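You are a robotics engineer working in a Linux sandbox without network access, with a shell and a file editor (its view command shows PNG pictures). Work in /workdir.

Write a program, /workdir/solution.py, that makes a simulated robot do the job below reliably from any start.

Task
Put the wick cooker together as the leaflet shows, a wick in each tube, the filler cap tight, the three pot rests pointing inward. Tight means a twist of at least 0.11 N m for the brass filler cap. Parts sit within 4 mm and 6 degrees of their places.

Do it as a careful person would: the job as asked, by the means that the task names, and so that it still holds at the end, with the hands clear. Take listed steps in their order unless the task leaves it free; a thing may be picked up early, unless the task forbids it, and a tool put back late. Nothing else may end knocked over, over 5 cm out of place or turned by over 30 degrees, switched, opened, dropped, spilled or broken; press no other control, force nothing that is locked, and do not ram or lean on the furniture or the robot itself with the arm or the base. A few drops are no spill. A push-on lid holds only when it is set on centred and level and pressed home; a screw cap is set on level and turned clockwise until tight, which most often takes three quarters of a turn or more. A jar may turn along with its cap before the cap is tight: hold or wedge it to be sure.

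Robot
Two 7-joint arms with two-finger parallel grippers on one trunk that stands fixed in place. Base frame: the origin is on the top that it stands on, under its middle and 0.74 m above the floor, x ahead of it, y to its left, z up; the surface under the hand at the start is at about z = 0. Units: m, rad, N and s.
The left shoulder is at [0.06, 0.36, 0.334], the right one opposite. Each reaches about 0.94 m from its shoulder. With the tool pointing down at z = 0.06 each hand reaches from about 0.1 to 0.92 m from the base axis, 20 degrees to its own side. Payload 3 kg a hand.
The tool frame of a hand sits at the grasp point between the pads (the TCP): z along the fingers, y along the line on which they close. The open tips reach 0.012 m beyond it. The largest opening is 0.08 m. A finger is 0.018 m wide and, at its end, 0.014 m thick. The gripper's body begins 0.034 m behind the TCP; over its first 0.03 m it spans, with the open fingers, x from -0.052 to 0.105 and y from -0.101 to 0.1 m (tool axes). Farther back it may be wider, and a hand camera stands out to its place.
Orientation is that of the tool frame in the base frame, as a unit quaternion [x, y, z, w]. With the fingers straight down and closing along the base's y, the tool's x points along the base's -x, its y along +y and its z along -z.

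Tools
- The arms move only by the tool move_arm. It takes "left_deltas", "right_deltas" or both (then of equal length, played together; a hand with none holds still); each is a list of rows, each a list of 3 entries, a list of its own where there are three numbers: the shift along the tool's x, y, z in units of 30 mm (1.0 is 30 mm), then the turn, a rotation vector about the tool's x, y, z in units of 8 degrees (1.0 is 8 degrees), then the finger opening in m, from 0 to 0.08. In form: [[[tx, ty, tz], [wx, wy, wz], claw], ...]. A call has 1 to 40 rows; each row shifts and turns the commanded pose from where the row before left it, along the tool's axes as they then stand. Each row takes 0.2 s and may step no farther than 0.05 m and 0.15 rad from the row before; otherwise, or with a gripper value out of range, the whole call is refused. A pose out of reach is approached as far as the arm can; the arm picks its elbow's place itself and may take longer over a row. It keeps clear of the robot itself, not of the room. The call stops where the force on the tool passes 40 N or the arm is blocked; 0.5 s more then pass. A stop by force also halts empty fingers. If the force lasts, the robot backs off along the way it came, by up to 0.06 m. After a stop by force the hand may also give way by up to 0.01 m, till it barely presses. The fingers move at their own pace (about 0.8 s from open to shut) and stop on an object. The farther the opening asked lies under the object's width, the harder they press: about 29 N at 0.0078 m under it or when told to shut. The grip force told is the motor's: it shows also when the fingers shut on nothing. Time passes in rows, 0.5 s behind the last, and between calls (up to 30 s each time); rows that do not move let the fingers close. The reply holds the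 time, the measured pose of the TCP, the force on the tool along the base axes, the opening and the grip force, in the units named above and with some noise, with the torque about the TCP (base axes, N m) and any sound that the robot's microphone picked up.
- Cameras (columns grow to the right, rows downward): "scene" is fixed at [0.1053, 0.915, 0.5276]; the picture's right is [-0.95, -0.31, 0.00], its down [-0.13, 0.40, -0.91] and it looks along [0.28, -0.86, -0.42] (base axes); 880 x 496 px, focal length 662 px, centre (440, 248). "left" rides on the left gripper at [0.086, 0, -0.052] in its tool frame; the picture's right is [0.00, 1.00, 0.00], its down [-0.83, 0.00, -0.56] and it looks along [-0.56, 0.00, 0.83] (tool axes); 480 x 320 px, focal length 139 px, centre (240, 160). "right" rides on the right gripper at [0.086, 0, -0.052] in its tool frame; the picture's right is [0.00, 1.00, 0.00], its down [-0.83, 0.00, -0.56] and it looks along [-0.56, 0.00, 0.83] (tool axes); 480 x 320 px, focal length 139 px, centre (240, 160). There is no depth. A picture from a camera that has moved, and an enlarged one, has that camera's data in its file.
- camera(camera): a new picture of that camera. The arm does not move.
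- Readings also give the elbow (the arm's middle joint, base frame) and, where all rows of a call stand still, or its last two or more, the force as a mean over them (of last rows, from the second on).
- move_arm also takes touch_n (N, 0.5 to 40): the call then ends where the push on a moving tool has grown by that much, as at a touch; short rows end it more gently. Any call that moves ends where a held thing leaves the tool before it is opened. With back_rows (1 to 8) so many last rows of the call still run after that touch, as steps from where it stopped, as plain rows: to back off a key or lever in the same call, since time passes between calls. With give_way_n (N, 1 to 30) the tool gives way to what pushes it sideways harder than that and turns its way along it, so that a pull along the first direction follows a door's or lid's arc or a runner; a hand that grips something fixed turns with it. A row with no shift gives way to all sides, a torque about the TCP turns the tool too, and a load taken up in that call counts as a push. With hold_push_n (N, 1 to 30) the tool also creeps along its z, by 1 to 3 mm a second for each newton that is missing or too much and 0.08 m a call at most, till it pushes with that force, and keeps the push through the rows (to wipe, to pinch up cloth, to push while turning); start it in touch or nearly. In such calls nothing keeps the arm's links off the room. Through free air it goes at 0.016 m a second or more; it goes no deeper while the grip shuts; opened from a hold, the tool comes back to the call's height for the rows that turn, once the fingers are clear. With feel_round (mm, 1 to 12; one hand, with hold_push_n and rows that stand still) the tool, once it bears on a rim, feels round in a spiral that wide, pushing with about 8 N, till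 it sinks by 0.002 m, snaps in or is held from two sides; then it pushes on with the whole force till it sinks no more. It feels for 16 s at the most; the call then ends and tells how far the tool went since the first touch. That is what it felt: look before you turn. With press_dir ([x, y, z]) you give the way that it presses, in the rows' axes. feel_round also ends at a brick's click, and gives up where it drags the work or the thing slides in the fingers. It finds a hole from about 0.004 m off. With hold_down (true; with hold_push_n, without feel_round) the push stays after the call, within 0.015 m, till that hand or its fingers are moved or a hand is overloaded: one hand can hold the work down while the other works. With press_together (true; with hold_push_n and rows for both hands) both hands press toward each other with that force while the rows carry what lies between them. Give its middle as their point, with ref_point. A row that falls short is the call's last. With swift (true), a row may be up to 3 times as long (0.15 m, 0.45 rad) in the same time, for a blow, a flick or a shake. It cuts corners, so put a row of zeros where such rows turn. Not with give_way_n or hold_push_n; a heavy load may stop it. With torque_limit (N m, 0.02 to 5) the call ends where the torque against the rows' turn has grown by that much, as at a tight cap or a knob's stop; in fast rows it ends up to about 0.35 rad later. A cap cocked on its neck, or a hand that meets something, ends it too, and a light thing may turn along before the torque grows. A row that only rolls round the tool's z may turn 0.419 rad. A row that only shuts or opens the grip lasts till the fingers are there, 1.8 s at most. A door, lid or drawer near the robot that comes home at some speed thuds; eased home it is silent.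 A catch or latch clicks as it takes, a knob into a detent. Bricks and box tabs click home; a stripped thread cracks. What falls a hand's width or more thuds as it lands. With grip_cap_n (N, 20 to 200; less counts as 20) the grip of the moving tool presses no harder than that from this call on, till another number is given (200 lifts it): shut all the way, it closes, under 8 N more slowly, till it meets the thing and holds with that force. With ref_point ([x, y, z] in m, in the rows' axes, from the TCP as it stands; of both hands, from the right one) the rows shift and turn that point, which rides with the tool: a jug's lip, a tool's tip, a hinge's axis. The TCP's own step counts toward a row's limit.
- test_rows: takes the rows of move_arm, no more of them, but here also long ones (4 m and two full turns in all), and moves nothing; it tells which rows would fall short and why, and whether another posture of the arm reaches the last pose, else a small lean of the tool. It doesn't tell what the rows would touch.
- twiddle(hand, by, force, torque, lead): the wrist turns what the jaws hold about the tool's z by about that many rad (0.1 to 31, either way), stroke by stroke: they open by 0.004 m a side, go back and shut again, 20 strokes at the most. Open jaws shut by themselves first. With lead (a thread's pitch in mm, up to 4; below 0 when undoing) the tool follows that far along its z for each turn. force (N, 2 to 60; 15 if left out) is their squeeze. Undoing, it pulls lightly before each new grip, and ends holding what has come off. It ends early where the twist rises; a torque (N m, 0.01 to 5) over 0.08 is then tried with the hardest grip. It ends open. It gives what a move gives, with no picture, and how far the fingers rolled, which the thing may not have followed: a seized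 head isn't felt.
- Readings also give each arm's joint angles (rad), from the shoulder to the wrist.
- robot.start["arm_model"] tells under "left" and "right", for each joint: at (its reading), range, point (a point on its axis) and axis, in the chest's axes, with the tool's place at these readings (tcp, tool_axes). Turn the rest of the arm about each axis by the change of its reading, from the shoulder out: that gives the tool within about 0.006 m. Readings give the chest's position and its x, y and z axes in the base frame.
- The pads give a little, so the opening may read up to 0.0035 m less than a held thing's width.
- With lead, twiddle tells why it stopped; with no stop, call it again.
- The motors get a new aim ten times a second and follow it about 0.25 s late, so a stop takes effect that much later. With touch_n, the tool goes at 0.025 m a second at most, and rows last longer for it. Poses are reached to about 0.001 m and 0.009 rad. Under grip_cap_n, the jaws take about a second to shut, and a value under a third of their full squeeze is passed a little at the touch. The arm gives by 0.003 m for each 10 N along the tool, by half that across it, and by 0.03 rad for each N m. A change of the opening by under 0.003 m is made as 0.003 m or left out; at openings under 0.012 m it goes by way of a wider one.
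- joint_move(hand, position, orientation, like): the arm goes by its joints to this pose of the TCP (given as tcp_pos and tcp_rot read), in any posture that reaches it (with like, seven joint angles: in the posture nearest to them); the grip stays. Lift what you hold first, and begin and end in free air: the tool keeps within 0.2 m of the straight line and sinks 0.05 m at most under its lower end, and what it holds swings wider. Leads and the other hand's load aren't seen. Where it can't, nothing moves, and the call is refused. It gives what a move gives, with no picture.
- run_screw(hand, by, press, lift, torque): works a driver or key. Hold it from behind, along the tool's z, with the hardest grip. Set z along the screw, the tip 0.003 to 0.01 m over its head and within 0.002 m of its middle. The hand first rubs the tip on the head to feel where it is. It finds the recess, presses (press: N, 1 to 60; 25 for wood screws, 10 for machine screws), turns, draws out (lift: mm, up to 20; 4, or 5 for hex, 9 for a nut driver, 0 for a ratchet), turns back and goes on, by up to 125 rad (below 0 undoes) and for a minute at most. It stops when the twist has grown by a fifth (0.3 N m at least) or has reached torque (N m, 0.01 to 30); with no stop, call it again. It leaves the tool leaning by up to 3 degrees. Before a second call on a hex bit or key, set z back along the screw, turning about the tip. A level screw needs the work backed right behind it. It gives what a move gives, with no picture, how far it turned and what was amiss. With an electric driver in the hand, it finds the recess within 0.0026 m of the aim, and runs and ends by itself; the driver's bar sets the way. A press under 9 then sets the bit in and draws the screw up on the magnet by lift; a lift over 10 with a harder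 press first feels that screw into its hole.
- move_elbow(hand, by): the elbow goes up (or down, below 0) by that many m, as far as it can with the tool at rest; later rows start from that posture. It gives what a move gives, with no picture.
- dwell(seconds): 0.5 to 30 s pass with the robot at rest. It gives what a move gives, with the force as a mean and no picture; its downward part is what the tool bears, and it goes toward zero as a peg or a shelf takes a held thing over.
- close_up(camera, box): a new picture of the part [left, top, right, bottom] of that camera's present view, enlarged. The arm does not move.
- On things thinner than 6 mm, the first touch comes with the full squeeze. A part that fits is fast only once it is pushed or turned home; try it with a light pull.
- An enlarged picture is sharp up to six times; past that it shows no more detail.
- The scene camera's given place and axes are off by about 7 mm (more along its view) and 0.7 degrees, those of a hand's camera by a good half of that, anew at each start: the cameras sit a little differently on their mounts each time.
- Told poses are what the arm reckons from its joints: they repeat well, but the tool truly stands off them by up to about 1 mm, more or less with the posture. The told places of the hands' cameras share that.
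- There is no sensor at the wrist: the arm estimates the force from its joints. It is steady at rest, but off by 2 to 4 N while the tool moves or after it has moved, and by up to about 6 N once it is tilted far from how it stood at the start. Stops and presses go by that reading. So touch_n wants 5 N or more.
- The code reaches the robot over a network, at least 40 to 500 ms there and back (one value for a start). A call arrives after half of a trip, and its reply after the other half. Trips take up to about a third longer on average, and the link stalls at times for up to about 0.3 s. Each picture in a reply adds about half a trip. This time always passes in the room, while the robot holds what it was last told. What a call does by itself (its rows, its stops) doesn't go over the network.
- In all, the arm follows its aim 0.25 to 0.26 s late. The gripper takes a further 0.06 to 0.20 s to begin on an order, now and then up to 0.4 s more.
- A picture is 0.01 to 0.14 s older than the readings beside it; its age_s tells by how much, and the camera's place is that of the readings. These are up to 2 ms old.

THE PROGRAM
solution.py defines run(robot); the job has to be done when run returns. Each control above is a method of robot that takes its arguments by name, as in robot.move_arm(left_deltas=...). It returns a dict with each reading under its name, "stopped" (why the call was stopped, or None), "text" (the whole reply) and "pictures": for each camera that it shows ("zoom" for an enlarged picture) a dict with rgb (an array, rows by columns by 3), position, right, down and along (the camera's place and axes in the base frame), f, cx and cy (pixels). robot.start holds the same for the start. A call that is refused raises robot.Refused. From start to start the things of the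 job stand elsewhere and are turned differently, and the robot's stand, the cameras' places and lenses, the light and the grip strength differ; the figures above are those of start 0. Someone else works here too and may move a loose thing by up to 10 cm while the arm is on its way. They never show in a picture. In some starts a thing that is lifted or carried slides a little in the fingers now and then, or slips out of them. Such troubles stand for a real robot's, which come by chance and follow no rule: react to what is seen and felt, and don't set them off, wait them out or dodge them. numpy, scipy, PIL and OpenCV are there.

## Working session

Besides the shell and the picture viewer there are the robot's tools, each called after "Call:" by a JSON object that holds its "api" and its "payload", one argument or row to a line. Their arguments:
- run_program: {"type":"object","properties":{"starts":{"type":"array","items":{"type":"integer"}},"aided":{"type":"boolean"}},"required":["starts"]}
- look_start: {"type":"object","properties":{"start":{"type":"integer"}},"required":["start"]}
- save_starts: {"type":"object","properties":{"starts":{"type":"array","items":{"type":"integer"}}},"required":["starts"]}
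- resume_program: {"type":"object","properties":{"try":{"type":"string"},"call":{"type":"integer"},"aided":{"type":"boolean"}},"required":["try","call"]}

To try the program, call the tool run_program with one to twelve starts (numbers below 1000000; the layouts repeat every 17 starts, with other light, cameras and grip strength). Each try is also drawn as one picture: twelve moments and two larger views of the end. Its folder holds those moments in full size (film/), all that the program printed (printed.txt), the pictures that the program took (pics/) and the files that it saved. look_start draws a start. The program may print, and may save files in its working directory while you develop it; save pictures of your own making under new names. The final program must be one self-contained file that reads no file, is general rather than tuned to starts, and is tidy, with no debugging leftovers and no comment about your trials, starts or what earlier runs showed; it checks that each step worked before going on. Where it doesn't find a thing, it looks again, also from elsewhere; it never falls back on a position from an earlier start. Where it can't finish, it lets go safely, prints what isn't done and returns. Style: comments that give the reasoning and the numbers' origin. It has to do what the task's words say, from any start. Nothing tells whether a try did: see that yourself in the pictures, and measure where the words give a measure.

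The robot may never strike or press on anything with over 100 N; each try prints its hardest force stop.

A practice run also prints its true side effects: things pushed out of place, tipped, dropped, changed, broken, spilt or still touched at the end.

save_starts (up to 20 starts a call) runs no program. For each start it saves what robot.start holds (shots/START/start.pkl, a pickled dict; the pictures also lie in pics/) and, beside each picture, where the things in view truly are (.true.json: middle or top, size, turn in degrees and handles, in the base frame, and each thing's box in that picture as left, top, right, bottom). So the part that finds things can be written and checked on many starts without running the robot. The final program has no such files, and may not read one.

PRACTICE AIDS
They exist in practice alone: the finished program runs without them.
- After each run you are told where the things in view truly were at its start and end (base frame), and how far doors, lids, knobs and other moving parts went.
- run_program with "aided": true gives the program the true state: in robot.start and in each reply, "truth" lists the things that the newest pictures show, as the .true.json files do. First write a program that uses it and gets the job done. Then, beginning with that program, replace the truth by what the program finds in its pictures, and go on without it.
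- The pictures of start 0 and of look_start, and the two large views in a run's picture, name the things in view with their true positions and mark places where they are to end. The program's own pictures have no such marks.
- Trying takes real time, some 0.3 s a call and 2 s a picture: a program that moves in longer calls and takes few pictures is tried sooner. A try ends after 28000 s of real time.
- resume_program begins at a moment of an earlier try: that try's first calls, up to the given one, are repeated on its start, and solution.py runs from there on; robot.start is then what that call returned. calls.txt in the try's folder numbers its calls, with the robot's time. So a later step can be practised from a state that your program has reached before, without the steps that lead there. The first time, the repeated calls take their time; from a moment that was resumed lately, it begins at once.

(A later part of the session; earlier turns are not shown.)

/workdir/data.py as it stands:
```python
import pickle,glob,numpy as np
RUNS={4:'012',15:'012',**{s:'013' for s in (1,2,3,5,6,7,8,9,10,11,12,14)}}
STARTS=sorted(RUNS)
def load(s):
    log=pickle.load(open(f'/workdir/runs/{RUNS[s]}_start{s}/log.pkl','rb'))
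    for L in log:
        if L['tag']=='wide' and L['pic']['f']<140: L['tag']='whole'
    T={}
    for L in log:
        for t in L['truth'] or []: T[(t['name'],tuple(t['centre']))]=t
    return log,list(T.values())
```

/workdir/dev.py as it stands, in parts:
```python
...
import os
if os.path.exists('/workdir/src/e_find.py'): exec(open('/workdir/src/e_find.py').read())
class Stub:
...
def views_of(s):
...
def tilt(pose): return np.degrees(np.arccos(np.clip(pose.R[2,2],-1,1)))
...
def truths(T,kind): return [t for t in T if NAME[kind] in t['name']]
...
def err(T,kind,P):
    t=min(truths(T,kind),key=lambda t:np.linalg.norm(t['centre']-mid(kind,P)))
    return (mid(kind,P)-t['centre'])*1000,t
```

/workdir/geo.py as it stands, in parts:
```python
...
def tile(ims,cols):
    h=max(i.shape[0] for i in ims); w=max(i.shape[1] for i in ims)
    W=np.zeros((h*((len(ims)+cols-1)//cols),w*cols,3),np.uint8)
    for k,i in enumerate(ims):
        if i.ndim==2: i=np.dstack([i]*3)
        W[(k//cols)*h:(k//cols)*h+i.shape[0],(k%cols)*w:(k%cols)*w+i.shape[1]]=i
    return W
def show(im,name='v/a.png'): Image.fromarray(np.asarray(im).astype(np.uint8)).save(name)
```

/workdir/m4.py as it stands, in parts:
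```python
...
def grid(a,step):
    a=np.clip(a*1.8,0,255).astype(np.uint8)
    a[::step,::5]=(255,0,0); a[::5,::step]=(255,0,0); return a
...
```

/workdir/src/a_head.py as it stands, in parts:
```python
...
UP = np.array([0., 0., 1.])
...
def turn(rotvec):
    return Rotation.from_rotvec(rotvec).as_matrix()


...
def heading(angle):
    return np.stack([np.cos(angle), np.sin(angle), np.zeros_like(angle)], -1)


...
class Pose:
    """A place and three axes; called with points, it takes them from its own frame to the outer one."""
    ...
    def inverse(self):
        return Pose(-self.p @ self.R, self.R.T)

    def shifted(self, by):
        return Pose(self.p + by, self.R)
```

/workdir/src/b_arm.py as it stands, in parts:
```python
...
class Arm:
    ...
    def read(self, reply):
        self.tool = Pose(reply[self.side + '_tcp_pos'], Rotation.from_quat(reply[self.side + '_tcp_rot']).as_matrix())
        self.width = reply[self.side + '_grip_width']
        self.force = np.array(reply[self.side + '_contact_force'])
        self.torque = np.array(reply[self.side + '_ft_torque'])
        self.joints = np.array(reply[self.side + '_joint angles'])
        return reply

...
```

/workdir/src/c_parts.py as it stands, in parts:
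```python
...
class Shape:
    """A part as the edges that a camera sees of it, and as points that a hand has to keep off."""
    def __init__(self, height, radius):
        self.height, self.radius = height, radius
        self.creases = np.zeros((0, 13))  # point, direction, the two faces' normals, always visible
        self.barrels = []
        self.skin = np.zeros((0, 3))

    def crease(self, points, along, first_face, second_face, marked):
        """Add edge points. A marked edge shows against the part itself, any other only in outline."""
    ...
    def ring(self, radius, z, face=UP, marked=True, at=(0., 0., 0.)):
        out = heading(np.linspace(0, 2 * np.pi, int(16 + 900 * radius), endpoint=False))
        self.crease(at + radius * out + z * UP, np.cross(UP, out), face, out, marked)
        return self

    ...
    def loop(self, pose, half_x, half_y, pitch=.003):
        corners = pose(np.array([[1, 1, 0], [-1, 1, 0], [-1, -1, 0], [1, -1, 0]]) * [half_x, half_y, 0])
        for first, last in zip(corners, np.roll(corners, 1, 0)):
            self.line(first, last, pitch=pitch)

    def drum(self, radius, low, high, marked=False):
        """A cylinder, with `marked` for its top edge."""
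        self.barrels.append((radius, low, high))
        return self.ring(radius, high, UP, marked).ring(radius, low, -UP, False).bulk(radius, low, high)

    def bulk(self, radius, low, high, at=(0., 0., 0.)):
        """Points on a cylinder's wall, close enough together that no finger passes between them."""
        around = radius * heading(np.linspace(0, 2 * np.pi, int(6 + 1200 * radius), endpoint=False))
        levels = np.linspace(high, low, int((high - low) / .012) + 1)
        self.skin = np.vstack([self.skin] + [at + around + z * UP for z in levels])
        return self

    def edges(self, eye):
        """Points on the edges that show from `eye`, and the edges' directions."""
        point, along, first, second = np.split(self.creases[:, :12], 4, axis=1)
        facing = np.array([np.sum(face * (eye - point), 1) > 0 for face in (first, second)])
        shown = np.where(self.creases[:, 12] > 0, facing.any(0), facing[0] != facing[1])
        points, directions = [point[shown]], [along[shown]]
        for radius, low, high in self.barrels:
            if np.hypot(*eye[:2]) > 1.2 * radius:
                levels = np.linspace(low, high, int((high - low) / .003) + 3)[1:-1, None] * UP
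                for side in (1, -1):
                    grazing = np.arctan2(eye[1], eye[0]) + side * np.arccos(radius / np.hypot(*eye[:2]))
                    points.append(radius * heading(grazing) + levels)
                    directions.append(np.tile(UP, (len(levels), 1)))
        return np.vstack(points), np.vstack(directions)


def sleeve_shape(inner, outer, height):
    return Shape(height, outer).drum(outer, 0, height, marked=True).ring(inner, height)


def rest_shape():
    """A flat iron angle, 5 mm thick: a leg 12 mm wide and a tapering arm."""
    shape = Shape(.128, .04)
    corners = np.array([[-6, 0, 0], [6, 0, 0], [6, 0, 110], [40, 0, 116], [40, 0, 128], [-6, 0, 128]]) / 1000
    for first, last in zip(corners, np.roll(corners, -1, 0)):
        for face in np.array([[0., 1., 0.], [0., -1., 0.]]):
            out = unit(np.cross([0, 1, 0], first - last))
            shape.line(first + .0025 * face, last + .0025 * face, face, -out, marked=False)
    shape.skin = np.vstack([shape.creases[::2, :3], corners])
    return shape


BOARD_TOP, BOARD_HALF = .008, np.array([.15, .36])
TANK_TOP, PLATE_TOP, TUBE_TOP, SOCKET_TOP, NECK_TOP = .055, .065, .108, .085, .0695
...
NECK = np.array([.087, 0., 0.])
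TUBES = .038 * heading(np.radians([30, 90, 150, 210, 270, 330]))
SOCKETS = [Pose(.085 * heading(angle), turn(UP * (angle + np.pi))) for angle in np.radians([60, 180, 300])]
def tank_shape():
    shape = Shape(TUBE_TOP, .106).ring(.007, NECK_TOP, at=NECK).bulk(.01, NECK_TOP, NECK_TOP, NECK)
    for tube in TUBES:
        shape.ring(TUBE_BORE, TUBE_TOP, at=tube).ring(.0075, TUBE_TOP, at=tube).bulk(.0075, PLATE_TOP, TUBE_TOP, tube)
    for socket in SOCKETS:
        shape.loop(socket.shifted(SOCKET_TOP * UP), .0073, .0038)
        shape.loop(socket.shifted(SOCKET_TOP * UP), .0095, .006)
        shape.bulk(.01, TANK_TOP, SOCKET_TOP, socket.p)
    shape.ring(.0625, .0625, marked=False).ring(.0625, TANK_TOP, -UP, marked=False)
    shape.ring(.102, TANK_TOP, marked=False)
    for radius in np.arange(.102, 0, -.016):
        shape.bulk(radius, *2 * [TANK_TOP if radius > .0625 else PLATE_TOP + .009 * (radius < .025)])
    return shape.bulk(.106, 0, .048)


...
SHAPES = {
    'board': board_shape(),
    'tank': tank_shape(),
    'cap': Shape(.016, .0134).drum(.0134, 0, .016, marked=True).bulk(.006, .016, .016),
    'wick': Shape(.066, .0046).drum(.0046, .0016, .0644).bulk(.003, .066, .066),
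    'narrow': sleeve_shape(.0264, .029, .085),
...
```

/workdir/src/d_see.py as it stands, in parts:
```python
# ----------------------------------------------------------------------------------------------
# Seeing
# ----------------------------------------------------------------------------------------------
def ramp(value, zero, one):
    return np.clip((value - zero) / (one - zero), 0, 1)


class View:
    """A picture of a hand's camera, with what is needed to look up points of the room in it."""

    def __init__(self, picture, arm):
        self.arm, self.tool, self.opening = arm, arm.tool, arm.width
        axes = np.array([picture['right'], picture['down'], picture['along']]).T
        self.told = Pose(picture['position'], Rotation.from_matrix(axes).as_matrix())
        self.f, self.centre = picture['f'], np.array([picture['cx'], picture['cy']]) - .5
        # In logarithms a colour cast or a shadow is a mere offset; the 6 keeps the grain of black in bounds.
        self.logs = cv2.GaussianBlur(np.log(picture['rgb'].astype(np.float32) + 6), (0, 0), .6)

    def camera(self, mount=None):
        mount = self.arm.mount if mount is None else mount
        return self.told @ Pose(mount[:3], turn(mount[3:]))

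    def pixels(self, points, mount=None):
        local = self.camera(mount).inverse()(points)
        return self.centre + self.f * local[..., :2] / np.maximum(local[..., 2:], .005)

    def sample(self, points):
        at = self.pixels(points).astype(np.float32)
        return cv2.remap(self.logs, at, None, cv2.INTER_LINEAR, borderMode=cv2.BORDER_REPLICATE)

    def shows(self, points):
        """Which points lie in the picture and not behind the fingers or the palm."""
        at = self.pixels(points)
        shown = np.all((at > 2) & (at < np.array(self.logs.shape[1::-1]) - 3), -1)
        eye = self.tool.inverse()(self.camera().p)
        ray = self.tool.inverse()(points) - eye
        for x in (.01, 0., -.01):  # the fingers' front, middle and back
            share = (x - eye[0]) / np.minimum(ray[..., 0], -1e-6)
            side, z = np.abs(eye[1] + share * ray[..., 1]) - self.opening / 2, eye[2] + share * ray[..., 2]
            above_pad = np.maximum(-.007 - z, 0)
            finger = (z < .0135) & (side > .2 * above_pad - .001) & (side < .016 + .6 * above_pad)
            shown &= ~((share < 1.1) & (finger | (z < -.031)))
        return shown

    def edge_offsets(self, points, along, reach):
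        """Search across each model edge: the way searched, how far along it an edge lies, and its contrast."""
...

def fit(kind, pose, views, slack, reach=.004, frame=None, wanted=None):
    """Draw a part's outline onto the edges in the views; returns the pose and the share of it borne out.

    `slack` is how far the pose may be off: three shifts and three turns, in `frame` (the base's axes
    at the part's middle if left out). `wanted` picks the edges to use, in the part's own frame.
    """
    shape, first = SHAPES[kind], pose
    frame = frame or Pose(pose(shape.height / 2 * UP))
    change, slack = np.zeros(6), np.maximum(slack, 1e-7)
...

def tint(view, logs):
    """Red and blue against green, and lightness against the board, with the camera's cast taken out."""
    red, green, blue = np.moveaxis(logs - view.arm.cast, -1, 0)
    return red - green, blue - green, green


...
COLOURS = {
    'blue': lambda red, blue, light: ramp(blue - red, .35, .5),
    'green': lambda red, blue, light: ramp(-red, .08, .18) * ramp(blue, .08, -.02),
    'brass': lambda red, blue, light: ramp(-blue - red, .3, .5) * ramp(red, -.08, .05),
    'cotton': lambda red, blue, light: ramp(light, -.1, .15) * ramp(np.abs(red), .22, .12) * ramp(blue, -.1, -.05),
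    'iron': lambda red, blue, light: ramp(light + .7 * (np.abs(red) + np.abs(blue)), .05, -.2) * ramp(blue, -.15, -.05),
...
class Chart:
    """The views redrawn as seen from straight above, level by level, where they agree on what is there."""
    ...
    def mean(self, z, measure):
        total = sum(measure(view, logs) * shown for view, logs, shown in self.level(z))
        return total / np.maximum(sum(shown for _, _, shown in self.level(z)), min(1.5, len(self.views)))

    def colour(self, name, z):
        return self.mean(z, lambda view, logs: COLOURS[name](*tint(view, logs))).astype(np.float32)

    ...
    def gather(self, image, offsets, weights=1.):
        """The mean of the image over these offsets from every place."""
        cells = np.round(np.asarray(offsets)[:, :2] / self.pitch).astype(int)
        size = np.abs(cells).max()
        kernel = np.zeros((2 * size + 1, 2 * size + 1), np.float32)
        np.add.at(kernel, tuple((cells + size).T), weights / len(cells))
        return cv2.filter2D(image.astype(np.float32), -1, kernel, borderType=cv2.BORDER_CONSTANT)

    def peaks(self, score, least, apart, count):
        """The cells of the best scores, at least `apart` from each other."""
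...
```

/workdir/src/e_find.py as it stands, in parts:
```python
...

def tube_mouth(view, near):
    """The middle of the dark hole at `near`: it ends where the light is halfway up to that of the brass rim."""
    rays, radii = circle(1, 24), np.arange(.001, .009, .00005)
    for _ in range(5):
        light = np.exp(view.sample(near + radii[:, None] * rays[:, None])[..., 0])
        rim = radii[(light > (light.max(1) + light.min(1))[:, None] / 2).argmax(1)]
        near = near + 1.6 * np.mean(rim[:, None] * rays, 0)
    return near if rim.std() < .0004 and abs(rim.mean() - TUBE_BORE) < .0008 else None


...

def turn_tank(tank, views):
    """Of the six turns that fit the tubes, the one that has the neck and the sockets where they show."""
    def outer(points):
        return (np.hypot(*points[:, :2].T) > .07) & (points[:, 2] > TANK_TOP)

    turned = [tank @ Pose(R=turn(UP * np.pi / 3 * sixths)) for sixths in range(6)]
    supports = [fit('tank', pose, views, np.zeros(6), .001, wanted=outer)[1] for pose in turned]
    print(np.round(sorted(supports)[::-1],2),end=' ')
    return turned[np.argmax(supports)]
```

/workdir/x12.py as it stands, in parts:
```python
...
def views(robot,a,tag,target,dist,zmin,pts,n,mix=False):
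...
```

```bash
cd /workdir; rm src/e_find2.py; sed -i '/e_find2/d' dev.py
python - <<'E'
s=open('src/c_parts.py').read()
s=s.replace('''        self.barrels = []
        self.skin = np.zeros((0, 3))
''','''        self.barrels = []
        self.screens = []  # cylinders that block the sight: middle, radius, low, high, hollow
        self.skin = np.zeros((0, 3))
''')
s=s.replace('''    def drum(self, radius, low, high, marked=False):
        """A cylinder, with `marked` for its top edge."""
        self.barrels.append((radius, low, high))
''','''    def drum(self, radius, low, high, marked=False, hollow=False):
        """A cylinder, with `marked` for its top edge."""
        self.barrels.append((radius, low, high))
        self.screens.append((np.zeros(3), radius, low, high, hollow))
''')
s=s.replace('''        return np.vstack(points), np.vstack(directions)

''','''        return np.vstack(points), np.vstack(directions)

    def hides(self, points, eye):
        """Which points the part hides from the eye, all in its own frame."""
        ray = eye - points
        rise = np.where(np.abs(ray[..., 2]) < 1e-9, 1e-9, ray[..., 2])
        hidden = np.zeros(rise.shape, bool)
        for middle, radius, low, high, hollow in self.screens:
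            start, flat = (points - middle)[..., :2], ray[..., :2]
            # The stretch of each ray that lies between the cylinder's foot and top.
            first, last = np.clip(np.sort([(z - points[..., 2]) / rise for z in (low, high)], 0), .015, 1)
            nearest = np.clip(-np.sum(start * flat, -1) / (np.sum(flat**2, -1) + 1e-12), first, last)
            inside = [np.linalg.norm(start + t[..., None] * flat, axis=-1) < radius for t in (nearest, first, last)]
            hidden |= (last > first) & inside[0] & ~(hollow & inside[1] & inside[2])
        return hidden

''')
s=s.replace("drum(outer, 0, height, marked=True).ring","drum(outer, 0, height, marked=True, hollow=True).ring")
s=s.replace('''    shape.skin = np.vstack([shape.creases[::2, :3], corners])
''','''    shape.skin = np.vstack([shape.creases[::2, :3], corners])
    shape.screens = [(np.array([x, 0, 0]), .006, .112 * (x > 0), .128, False) for x in (0, .012, .023, .034)]
''')
s=s.replace('''    for socket in SOCKETS:
        shape.loop(socket.shifted(SOCKET_TOP * UP), .0073''','''    shape.screens = [(tube, .0075, PLATE_TOP, TUBE_TOP, False) for tube in TUBES]
    shape.screens.append((np.zeros(3), .102, 0, TANK_TOP, False))
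    for socket in SOCKETS:
        shape.loop(socket.shifted(SOCKET_TOP * UP), .0073''')
a=s.index("    'cap': Shape")
s=s[:a]+'''    'cap': Shape(.016, .0134).drum(.0133, .0008, .0158, marked=True).bulk(.006, .016, .016),
    'wick': Shape(.066, .0045).drum(.0045, .0015, .0647).ring(.003, .066, marked=False),
    'narrow': sleeve_shape(.0264, .0289, .0845),
    'wide': sleeve_shape(.0472, .0495, .0845),
    'shield': sleeve_shape(.064, .0663, .092),
    'spreader': Shape(.026, .03).drum(.03, .0097, .0115).drum(.007, .014, .026, marked=True).bulk(.018, .0115, .0115),
    'rest': rest_shape(),
}


class Part:
    """A thing of the job, and where it was last seen."""

    def __init__(self, kind, pose):
        self.kind, self.shape, self.pose = kind, SHAPES[kind], pose
        self.seat = None  # its pose in the tank's frame, once it is mounted

    def middle(self):
        return self.pose(self.shape.height / 2 * UP)

    def skin(self):
        return self.pose(self.shape.skin)

    def hides(self, points, eye):
        own = self.pose.inverse()
        return self.shape.hides(own(points), own(eye))
'''
open('src/c_parts.py','w').write(s)

s=open('src/d_see.py').read()
a=s.index('def fit('); b=s.index('def tint(')
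s=s[:a]+'''class Fit:
    """Draws a part's outline onto the edges in some views.

    `slack` is how far the part's pose may be off: three shifts and three turns in `frame`. Edges that
    `others` hide are left out. `support` is the share of the outline that the pictures bear out.
    """

    def __init__(self, part, views, slack, frame=None, others=()):
        self.part, self.views, self.slack = part, views, np.maximum(slack, 1e-7)
        self.frame = frame or Pose(part.middle())
        self.others = [other for other in others if other is not part]
        self.change, self.support = np.zeros(6), 0.

    def pose(self, change=None):
        change = self.change if change is None else change
        return self.frame @ Pose(change[:3], turn(change[3:])) @ self.frame.inverse() @ self.part.pose

    def outline(self, view, pose):
        eye = view.camera().p
        points, along = self.part.shape.edges(pose.inverse()(eye))
        used = view.shows(pose(points))
        for other in self.others:
            used &= ~other.hides(pose(points), eye)
        return view, points[used], along[used]

    def descend(self, change, reach):
        """Follow the nearest edges from this start, looking ever less far; keep the result if it is the best."""
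        borne = []
        for scale in np.geomspace(reach, .0007, 4):
            outlines = [self.outline(view, self.pose(change)) for view in self.views]
            for _ in range(2):
                pose, borne = self.pose(change), []
                normal, pull = np.diag(self.slack**-2.), -change * self.slack**-2.
                for view, points, along in (outline for outline in outlines if len(outline[1]) > 8):
                    across, offset, contrast, pixel = view.edge_offsets(pose(points), along @ pose.R.T, scale)
                    spread = max(scale / 3, pixel * .7)
                    # Grain gives contrasts up to .03; neighbouring points err alike, hence the 2 in the weight.
                    found = ramp(contrast, .03, .1)
                    weight = found / (1 + (offset / spread)**2)**2 / (2 * spread)**2
                    J = np.c_[across @ self.frame.R, np.cross(pose(points) - self.frame(change[:3]), across) @ self.frame.R]
                    normal, pull = normal + J.T @ (J * weight[:, None]), pull + J.T @ (weight * offset)
                    borne.append(found * (np.abs(offset) < max(.0005, pixel)))
                change = change + np.linalg.solve(normal, pull)
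        support = np.concatenate(borne).mean() if borne else 0.
        if support > self.support + .01:
            self.change, self.support = change, support
        return self

    def search(self, reach=.004):
        """Try starts all over the slack, then hop by a wall's thickness: a rim has two edges to mistake."""
        self.descend(np.zeros(6), reach)
        hops = np.r_[np.minimum(self.slack[:3], .0023), np.zeros(3)]
        for steps, scale in ((self.slack * 1.5, reach), (hops, .0015), (hops, .0015)):
            best = self.change
            for step in np.r_[np.diag(steps), -np.diag(steps)]:
                if self.support < .87 and np.abs(step * [1, 1, 1, .05, .05, .05]).max() > .002:
                    self.descend(best + step, scale)
            if scale < reach and best is self.change:
                break
        return self


'''+s[b:]
open('src/d_see.py','w').write(s)

s=open('src/e_find.py').read()
s='''# ----------------------------------------------------------------------------------------------
# Finding things
# ----------------------------------------------------------------------------------------------
def circle(radius, count=48):
    return radius * heading(np.linspace(0, 2 * np.pi, count, endpoint=False))


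def disc(radius):
    return np.r_[circle(radius, 16), circle(radius / 2, 8)]


def blob_score(chart, colour, levels, inside, outside):
    """How well a patch of this colour stands out at these heights. Squaring favours what all views agree on."""
    images = [chart.colour(colour, z)**2 for z in levels]
    return np.mean([chart.gather(image, inside) - chart.gather(image, outside) for image in images], 0)


def rim_score(chart, radius, z):
    """How much of a circle of this radius is drawn by edges that run along it."""
    grain, around = chart.grain(z), circle(radius, 120)
    twice = np.exp(2j * np.arctan2(around[:, 1], around[:, 0]))
    score = chart.gather(grain.real, around, twice.real) + chart.gather(grain.imag, around, twice.imag)
    return cv2.GaussianBlur(score, (0, 0), .002 / chart.pitch)


def guesses(kind, chart, count):
    """Rough upright poses for a thing of this kind, the likeliest first."""
    shape = SHAPES[kind]
    top, yaws, least = BOARD_TOP + shape.height, np.zeros(1), .5
    if kind == 'board':
        yaws, least = np.radians(np.arange(-20, 21, 2)), .3
        border = shape.creases[:, :3]
        scores = [blob_score(chart, 'blue', [BOARD_TOP], (border * [.9, .96, 0]) @ spin.T, (border * [1.1, 1.04, 0]) @ spin.T)
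                  for spin in turn(yaws[:, None] * UP)]
    elif kind == 'tank':
        least = .2
        scores = [blob_score(chart, 'green', [BOARD_TOP + TANK_TOP], circle(.093), np.r_[circle(.112), circle(.04)])]
    elif kind == 'cap':
        scores, least = [blob_score(chart, 'brass', [top - .004], disc(.009), circle(.021))], .35
    elif kind == 'spreader':
        scores = [blob_score(chart, 'iron', [.018], disc(.023), circle(.038))]
    elif kind == 'wick':
        scores = [blob_score(chart, 'cotton', top - np.array([.003, .013, .023]), disc(.003), circle(.009))]
    elif kind == 'rest':
        yaws = np.radians(np.arange(0, 360, 10))
        leg = blob_score(chart, 'iron', top - np.array([.03, .05, .07]), disc(.003), circle(.014))
        arm = np.arange(0, .04, .002)[:, None] * [1, 0, 0]
        flanks = np.r_[arm + [0, .01, 0], arm - [0, .01, 0], [[.05, 0, 0]] * 8, [[-.016, 0, 0]] * 8]
        scores = [(leg + blob_score(chart, 'iron', [top - .004], arm @ spin.T, flanks @ spin.T)) / 2
                  for spin in turn(yaws[:, None] * UP)]
    else:
        least = .25
        scores = [np.max([rim_score(chart, shape.radius - .0013, top + z) for z in (-.008, -.002, .004)], 0)]
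    scores = np.array(scores)
    for cell in chart.peaks(scores.max(0), least, .025, count):
        yaw = yaws[scores[:, cell[0], cell[1]].argmax()]
        yield Part(kind, Pose(chart.grid[cell] + BOARD_TOP * UP * (kind != 'board'), turn(UP * yaw)))


# How far (rad) a thing leans when it stands across the board's edge, or in its holder.
LEAN = {'cap': .3, 'spreader': .17, 'narrow': .14, 'wide': .1, 'shield': .07, 'wick': .02, 'rest': .025}


def locate(part, views, others=(), reach=.005):
    """Fit a loose part near its rough pose. It is tilted about the feature that it was found by."""
    pivot = Pose(part.pose((.01 if part.kind == 'spreader' else part.shape.height) * UP))
    slack = [.004, .004, .003, LEAN[part.kind], LEAN[part.kind], .08 * (part.kind == 'rest')]
    return Fit(part, views, slack, pivot, others).search(reach)


'''+s[s.index('def tube_mouth'):s.index('def turn_tank')]+'''def turn_tank(tank, views, others=()):
    """Fit the tank whichever way it is turned: brass shows at its neck, with the cap on or off."""
    angles = np.radians(np.arange(0, 360, 2))
    necks = tank.pose.p + NECK[0] * heading(angles)[:, None] + circle(.008, 12) + (NECK_TOP + .002) * UP
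    brass = sum(view.shows(necks) * view.colour('brass', necks) for view in views).mean(1)
    if brass.max() < .3:
        return None
    neck = np.angle(np.sum(np.exp(1j * angles) * ramp(brass, .7 * brass.max(), brass.max())))
    turned = Part('tank', Pose(tank.pose.p, turn(UP * neck)))
    return Fit(turned, views, [.003, .003, .0005, 0, 0, .04], others=others).search()
'''
open('src/e_find.py','w').write(s)
s=open('src/d_see.py').read()
s=s.replace('''    def shows(self, points):''','''    def colour(self, name, points):
        return COLOURS[name](*tint(self, self.sample(points)))

    def shows(self, points):''')
open('src/d_see.py','w').write(s)
E
cat > t4.py <<'E'
from dev import *
import sys
f=lambda e: np.array2string(e,precision=1,floatmode='fixed',sign=' ')
for s in STARTS:
    arms,V,T=views_of(s); t0=time.time()
    whole=[v for v in V if v.tag=='whole'][:2]
    ch=Chart(whole,[.33,-.05],[.4,.75],.004)
    B=next(guesses('board',ch,1)); F=Fit(B,whole,[.01,.01,0,0,0,.03]).search(.01); t=[t for t in T if 'board' in t['name']][0]
    print(s,'board',f((F.pose().p-t['centre'])[:2]*1000),'%.1f %.2f'%(yaw(F.pose())-t['yaw']-90,F.support),end=' ')
    for side in arms:
        vs=[v for v in V if v.tag=='tank' and v.arm.side==side]
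        K=next(guesses('tank',Chart(vs,[.33,-.05],[.3,.4]),1)); e=err(T,'tank',K.pose)[0]; F=turn_tank(K,vs); t=truths(T,'tank')[0]
        print('tank',f(e[:2]),f(err(T,'tank',F.pose())[0]),'%.1f %.2f'%((yaw(F.pose())-t['yaw']+270)%360-180,F.support),end=' ')
    print('%.1fs'%(time.time()-t0))
    for k in ('cap','spreader','narrow','wide','shield'):
        side='left' if k in ('narrow','wide','shield') else 'right'
        vs=[v for v in V if v.arm.side==side and v.tag=='survey']
        close=[v for v in V if v.tag==k]; t0=time.time()
        ch=Chart(vs,[.3,0],[.3,.62])
        F=max([locate(P,vs) for P in guesses(k,ch,3)],key=lambda F:F.support)
        G=locate(Part(k,F.pose()),close,reach=.003) if close else F
        t=err(T,k,G.pose())[1]
        bad=any(np.linalg.norm(err(T,k,X.pose())[0])>3 or abs(tilt(X.pose())-t['tilt'])>4 or X.support<.65 for X in (G,))
        if bad: print('   ',k,'true tilt %2d'%t['tilt'],*['| %s %4.1f %.2f'%(f(err(T,k,X.pose())[0]),tilt(X.pose()),X.support) for X in (F,G)],'%.1fs'%(time.time()-t0))
E
python t4.py
```

```text
1 board [-1.1 -2.3] -0.0 0.89 Traceback (most recent call last):
  File "/workdir/t4.py", line 13, in <module>
    print('tank',f(e[:2]),f(err(T,'tank',F.pose())[0]),'%.1f %.2f'%((yaw(F.pose())-t['yaw']+270)%360-180,F.support),end=' ')
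                                         ^^^^^^
AttributeError: 'NoneType' object has no attribute 'pose'
```

```bash
cd /workdir; cat > t2.py <<'E'
from dev import *
for s in STARTS[:6]:
    arms,V,T=views_of(s)
    for side in arms:
        vs=[v for v in V if v.tag=='tank' and v.arm.side==side]
        K=next(guesses('tank',Chart(vs,[.33,-.05],[.3,.4]),1)); print(s,side,err(T,'tank',K.pose)[0])
E
python t2.py
```

```text
1 left [ 5. -4.  0.]
1 right [-3. -6.  0.]
2 left [ 6. -4.  0.]
2 right [-4. -4.  0.]
3 left [-6.  2.  0.]
3 right [-6.  0.  0.]
4 left [ 8. -2.  0.]
4 right [-6. -2.  0.]
5 left [-1. -3.  0.]
5 right [-5. -3.  0.]
6 left [ 6. -2.  0.]
6 right [-6. -2.  0.]
```

```bash
cd /workdir; python - <<'E'
s=open('src/e_find.py').read()
s=s.replace("""        scores = [blob_score(chart, 'green', [BOARD_TOP + TANK_TOP], circle(.093), np.r_[circle(.112), circle(.04)])]""",
"""        scores = [blob_score(chart, 'green', [BOARD_TOP + TANK_TOP], np.r_[circle(.098), circle(.072)],
                             np.r_[circle(.106), circle(.058)])]""")
a=s.index("    angles = np.radians(np.arange(0, 360, 2))")
s=s[:a]+'''    chart = Chart(views, tank.pose.p, .12)
    brass = blob_score(chart, 'brass', [BOARD_TOP + NECK_TOP + .002], circle(.008), circle(.02))
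    spokes = chart.grid - tank.pose.p * [1, 1, 0]
    for cell in chart.peaks(brass * (np.abs(np.linalg.norm(spokes, axis=2) - NECK[0]) < .012), .15, 1, 1):
        turned = Part('tank', Pose(tank.pose.p, turn(UP * np.arctan2(spokes[cell][1], spokes[cell][0]))))
        return Fit(turned, views, [.004, .004, .0005, 0, 0, .05], others=others).search(.005)
    return None
'''
open('src/e_find.py','w').write(s)
s=open('src/d_see.py').read()
s=s.replace('''    def colour(self, name, points):
        return COLOURS[name](*tint(self, self.sample(points)))

''','')
open('src/d_see.py','w').write(s)
E
python t4.py
```

```text
1 board [-1.1 -2.3] -0.0 0.89 Traceback (most recent call last):
  File "/workdir/t4.py", line 13, in <module>
    print('tank',f(e[:2]),f(err(T,'tank',F.pose())[0]),'%.1f %.2f'%((yaw(F.pose())-t['yaw']+270)%360-180,F.support),end=' ')
                                         ^^^^^^
AttributeError: 'NoneType' object has no attribute 'pose'
```

```bash
cd /workdir; cat > t2.py <<'E'
from dev import *
ims=[]
for s in STARTS[:4]:
    arms,V,T=views_of(s)
    for side in arms:
        vs=[v for v in V if v.tag=='tank' and v.arm.side==side]
        K=next(guesses('tank',Chart(vs,[.33,-.05],[.3,.4]),1)); 
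        ch=Chart(vs,K.pose.p,.12); b=blob_score(ch, 'brass', [BOARD_TOP + NECK_TOP + .002], circle(.008), circle(.02))
        print(s,side,err(T,'tank',K.pose)[0],b.max())
        ims.append(cv2.resize((ch.colour('brass',.0795)*255).astype(np.uint8),None,fx=2,fy=2))
show(tile(ims,4))
E
python t2.py
```

```text
1 left [-1. -2.  0.] 0.36786315
1 right [1. 0. 0.] 0.38421983
2 left [2. 0. 0.] 0.39344212
2 right [0. 0. 0.] 0.3225102
3 left [0. 0. 0.] 0.39030457
3 right [0. 0. 0.] 0.39150524
4 left [0. 0. 0.] 0.40374818
4 right [0. 0. 0.] 0.30739212
```

View /workdir/v/a.png

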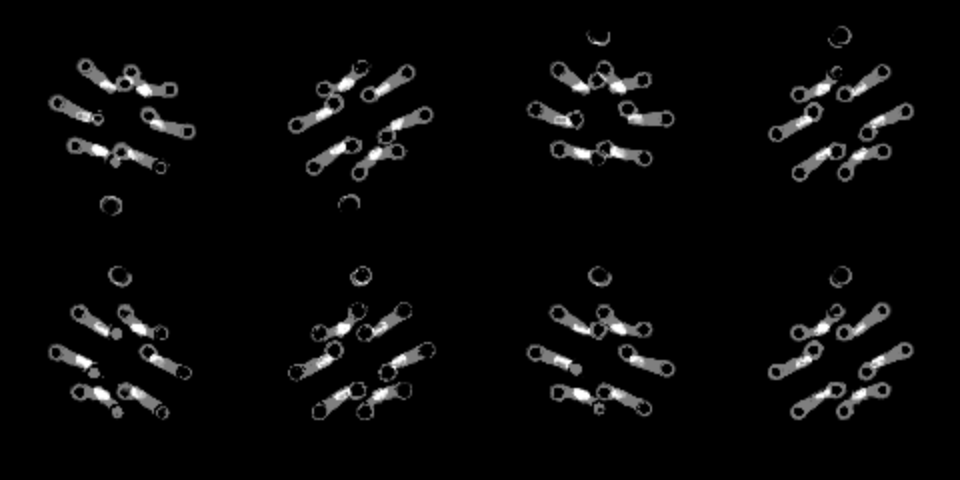

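```bash
cd /workdir; python - <<'E'
s=open('src/e_find.py').read()
a=s.index("    chart = Chart(views, tank.pose.p, .12)")
s=s[:a]+'''    chart = Chart(views, tank.pose.p, .12)
    brass = chart.colour('brass', BOARD_TOP + NECK_TOP)
    brass = chart.gather(brass, np.r_[circle(.008), circle(.01)]) - chart.gather(brass, circle(.02))
    spokes = chart.grid - tank.pose.p
    fits = []
    for cell in chart.peaks(brass * (np.abs(np.linalg.norm(spokes[..., :2], axis=2) - NECK[0]) < .008), .12, .03, 3):
        turned = Part('tank', Pose(tank.pose.p, turn(UP * np.arctan2(spokes[cell][1], spokes[cell][0]))))
        # A fit that is a third of a turn off matches all but the neck, so the brass counts too.
        fits.append((Fit(turned, views, [.003, .003, .0005, 0, 0, .03], others=others).search(), brass[cell]))
    return max(fits, key=lambda pair: pair[0].support + .3 * pair[1], default=[None])[0]
'''
open('src/e_find.py','w').write(s)
E
python t4.py
```

```text
1 board [-1.1 -2.3] -0.0 0.89 tank [-1.0 -2.0] [-1.4 -0.9 -0.4] -0.4 0.83 tank [ 1.0  0.0] [-0.5 -0.4  0.3] -0.2 0.86 1.3s
2 board [-0.2  0.0] -0.0 0.62 tank [ 2.0  0.0] [ 1.3 -0.9 -0.5] 0.6 0.80 tank [ 0.0  0.0] [ 0.9 -0.1 -0.0] 0.4 0.85 1.3s
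    cap true tilt  0 | [ 0.9  1.2 -1.4]  2.9 0.82 | [ 1.2 -0.3 -0.7]  5.2 0.86 0.8s
3 board [ 0.8 -0.9] 0.2 0.93 tank [ 0.0  0.0] [ 0.8 -0.4 -0.2] 0.3 0.85 tank [ 0.0  0.0] [ 0.7  0.4  0.3] -0.1 0.81 1.1s
4 board [ 0.4 -1.2] 0.1 0.88 tank [ 0.0  0.0] [ 0.8 -0.8 -0.1] 0.2 0.82 tank [ 0.0  0.0] [ 0.6 -0.1  0.1] 0.1 0.77 1.2s
5 board [ 1.1  1.0] 0.0 0.86 tank [ 1.0  1.0] [ 0.4  2.2 -0.1] 0.4 0.85 tank [ 1.0  1.0] [ 0.1  0.5  0.1] -0.2 0.82 1.2s
6 board [-1.1 -0.2] -0.1 0.84 tank [ 0.0  0.0] [-0.3  0.7  0.1] -0.2 0.85 tank [ 0.0  0.0] [ 0.5 -0.2  0.4] -0.3 0.80 1.4s
    cap true tilt  0 | [-0.9 -2.7 -0.3]  5.6 0.91 | [ 0.5 -0.9  0.4]  5.0 0.83 0.3s
7 board [-1.6 -0.3] -0.2 0.86 tank [ 0.0  0.0] [-0.9 -0.1 -0.0] -0.5 0.87 tank [ 0.0  0.0] [-0.2  0.1  0.4] -0.3 0.87 0.9s
    cap true tilt  0 | [-1.2  0.1 -0.3]  1.6 0.88 | [-0.2 -0.4  0.1]  5.1 0.78 0.3s
8 board [-0.3 -1.7] -0.1 0.88 tank [ 0.0  0.0] [ 1.3 -0.2  0.3] -0.1 0.82 tank [ 0.0  0.0] [ 0.8  0.0  0.4] -0.1 0.81 1.3s
    cap true tilt  0 | [-0.0 -0.6 -0.6]  1.6 0.84 | [ 1.1 -0.3  0.7]  4.4 0.70 0.5s
9 board [-0.4 -0.7] -0.3 0.87 tank [ 1.0  0.0] [-0.1  0.6 -0.1] -0.7 0.85 tank [-1.0  0.0] [-0.2 -0.0  0.6] -0.9 0.79 1.3s
10 board [-1.5 -0.2] 0.2 0.91 tank [ 0.0  0.0] [-1.0  0.8 -0.0] 0.1 0.85 tank [-2.0  0.0] [-1.0  0.1 -0.0] -0.0 0.77 1.1s
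11 board [-0.5 -2.1] -1.2 0.65 tank [-2.0  0.0] [-1.3 -0.5  0.2] -0.5 0.84 tank [ 0.0  0.0] [-0.4 -0.9  0.1] -0.6 0.82 1.5s
    wide true tilt  0 | [-2.2  1.1 -1.8]  0.2 0.77 | [-1.6  0.1 -1.5]  1.5 0.58 2.1s
12 board [ 0.5 -0.7] 0.1 0.82 tank [ 1.0  1.0] [ 0.1  1.7 -0.3] -0.0 0.86 tank [-1.0  1.0] [-0.9  1.1  0.3] -0.2 0.89 0.9s
14 board [-1.3 -1.2] -0.6 0.77 tank [ 1.0  0.0] [ 0.9 -0.8  0.2] -1.1 0.83 tank [-1.0  0.0] [ 0.1  0.6  0.2] -0.7 0.85 1.4s
15 board [-1.1  1.6] 0.1 0.72 tank [ 0.0  2.0] [ 0.9  1.6  0.1] -0.6 0.86 tank [ 0.0  0.0] [-0.0  0.8  0.1] -0.1 0.81 1.4s
```

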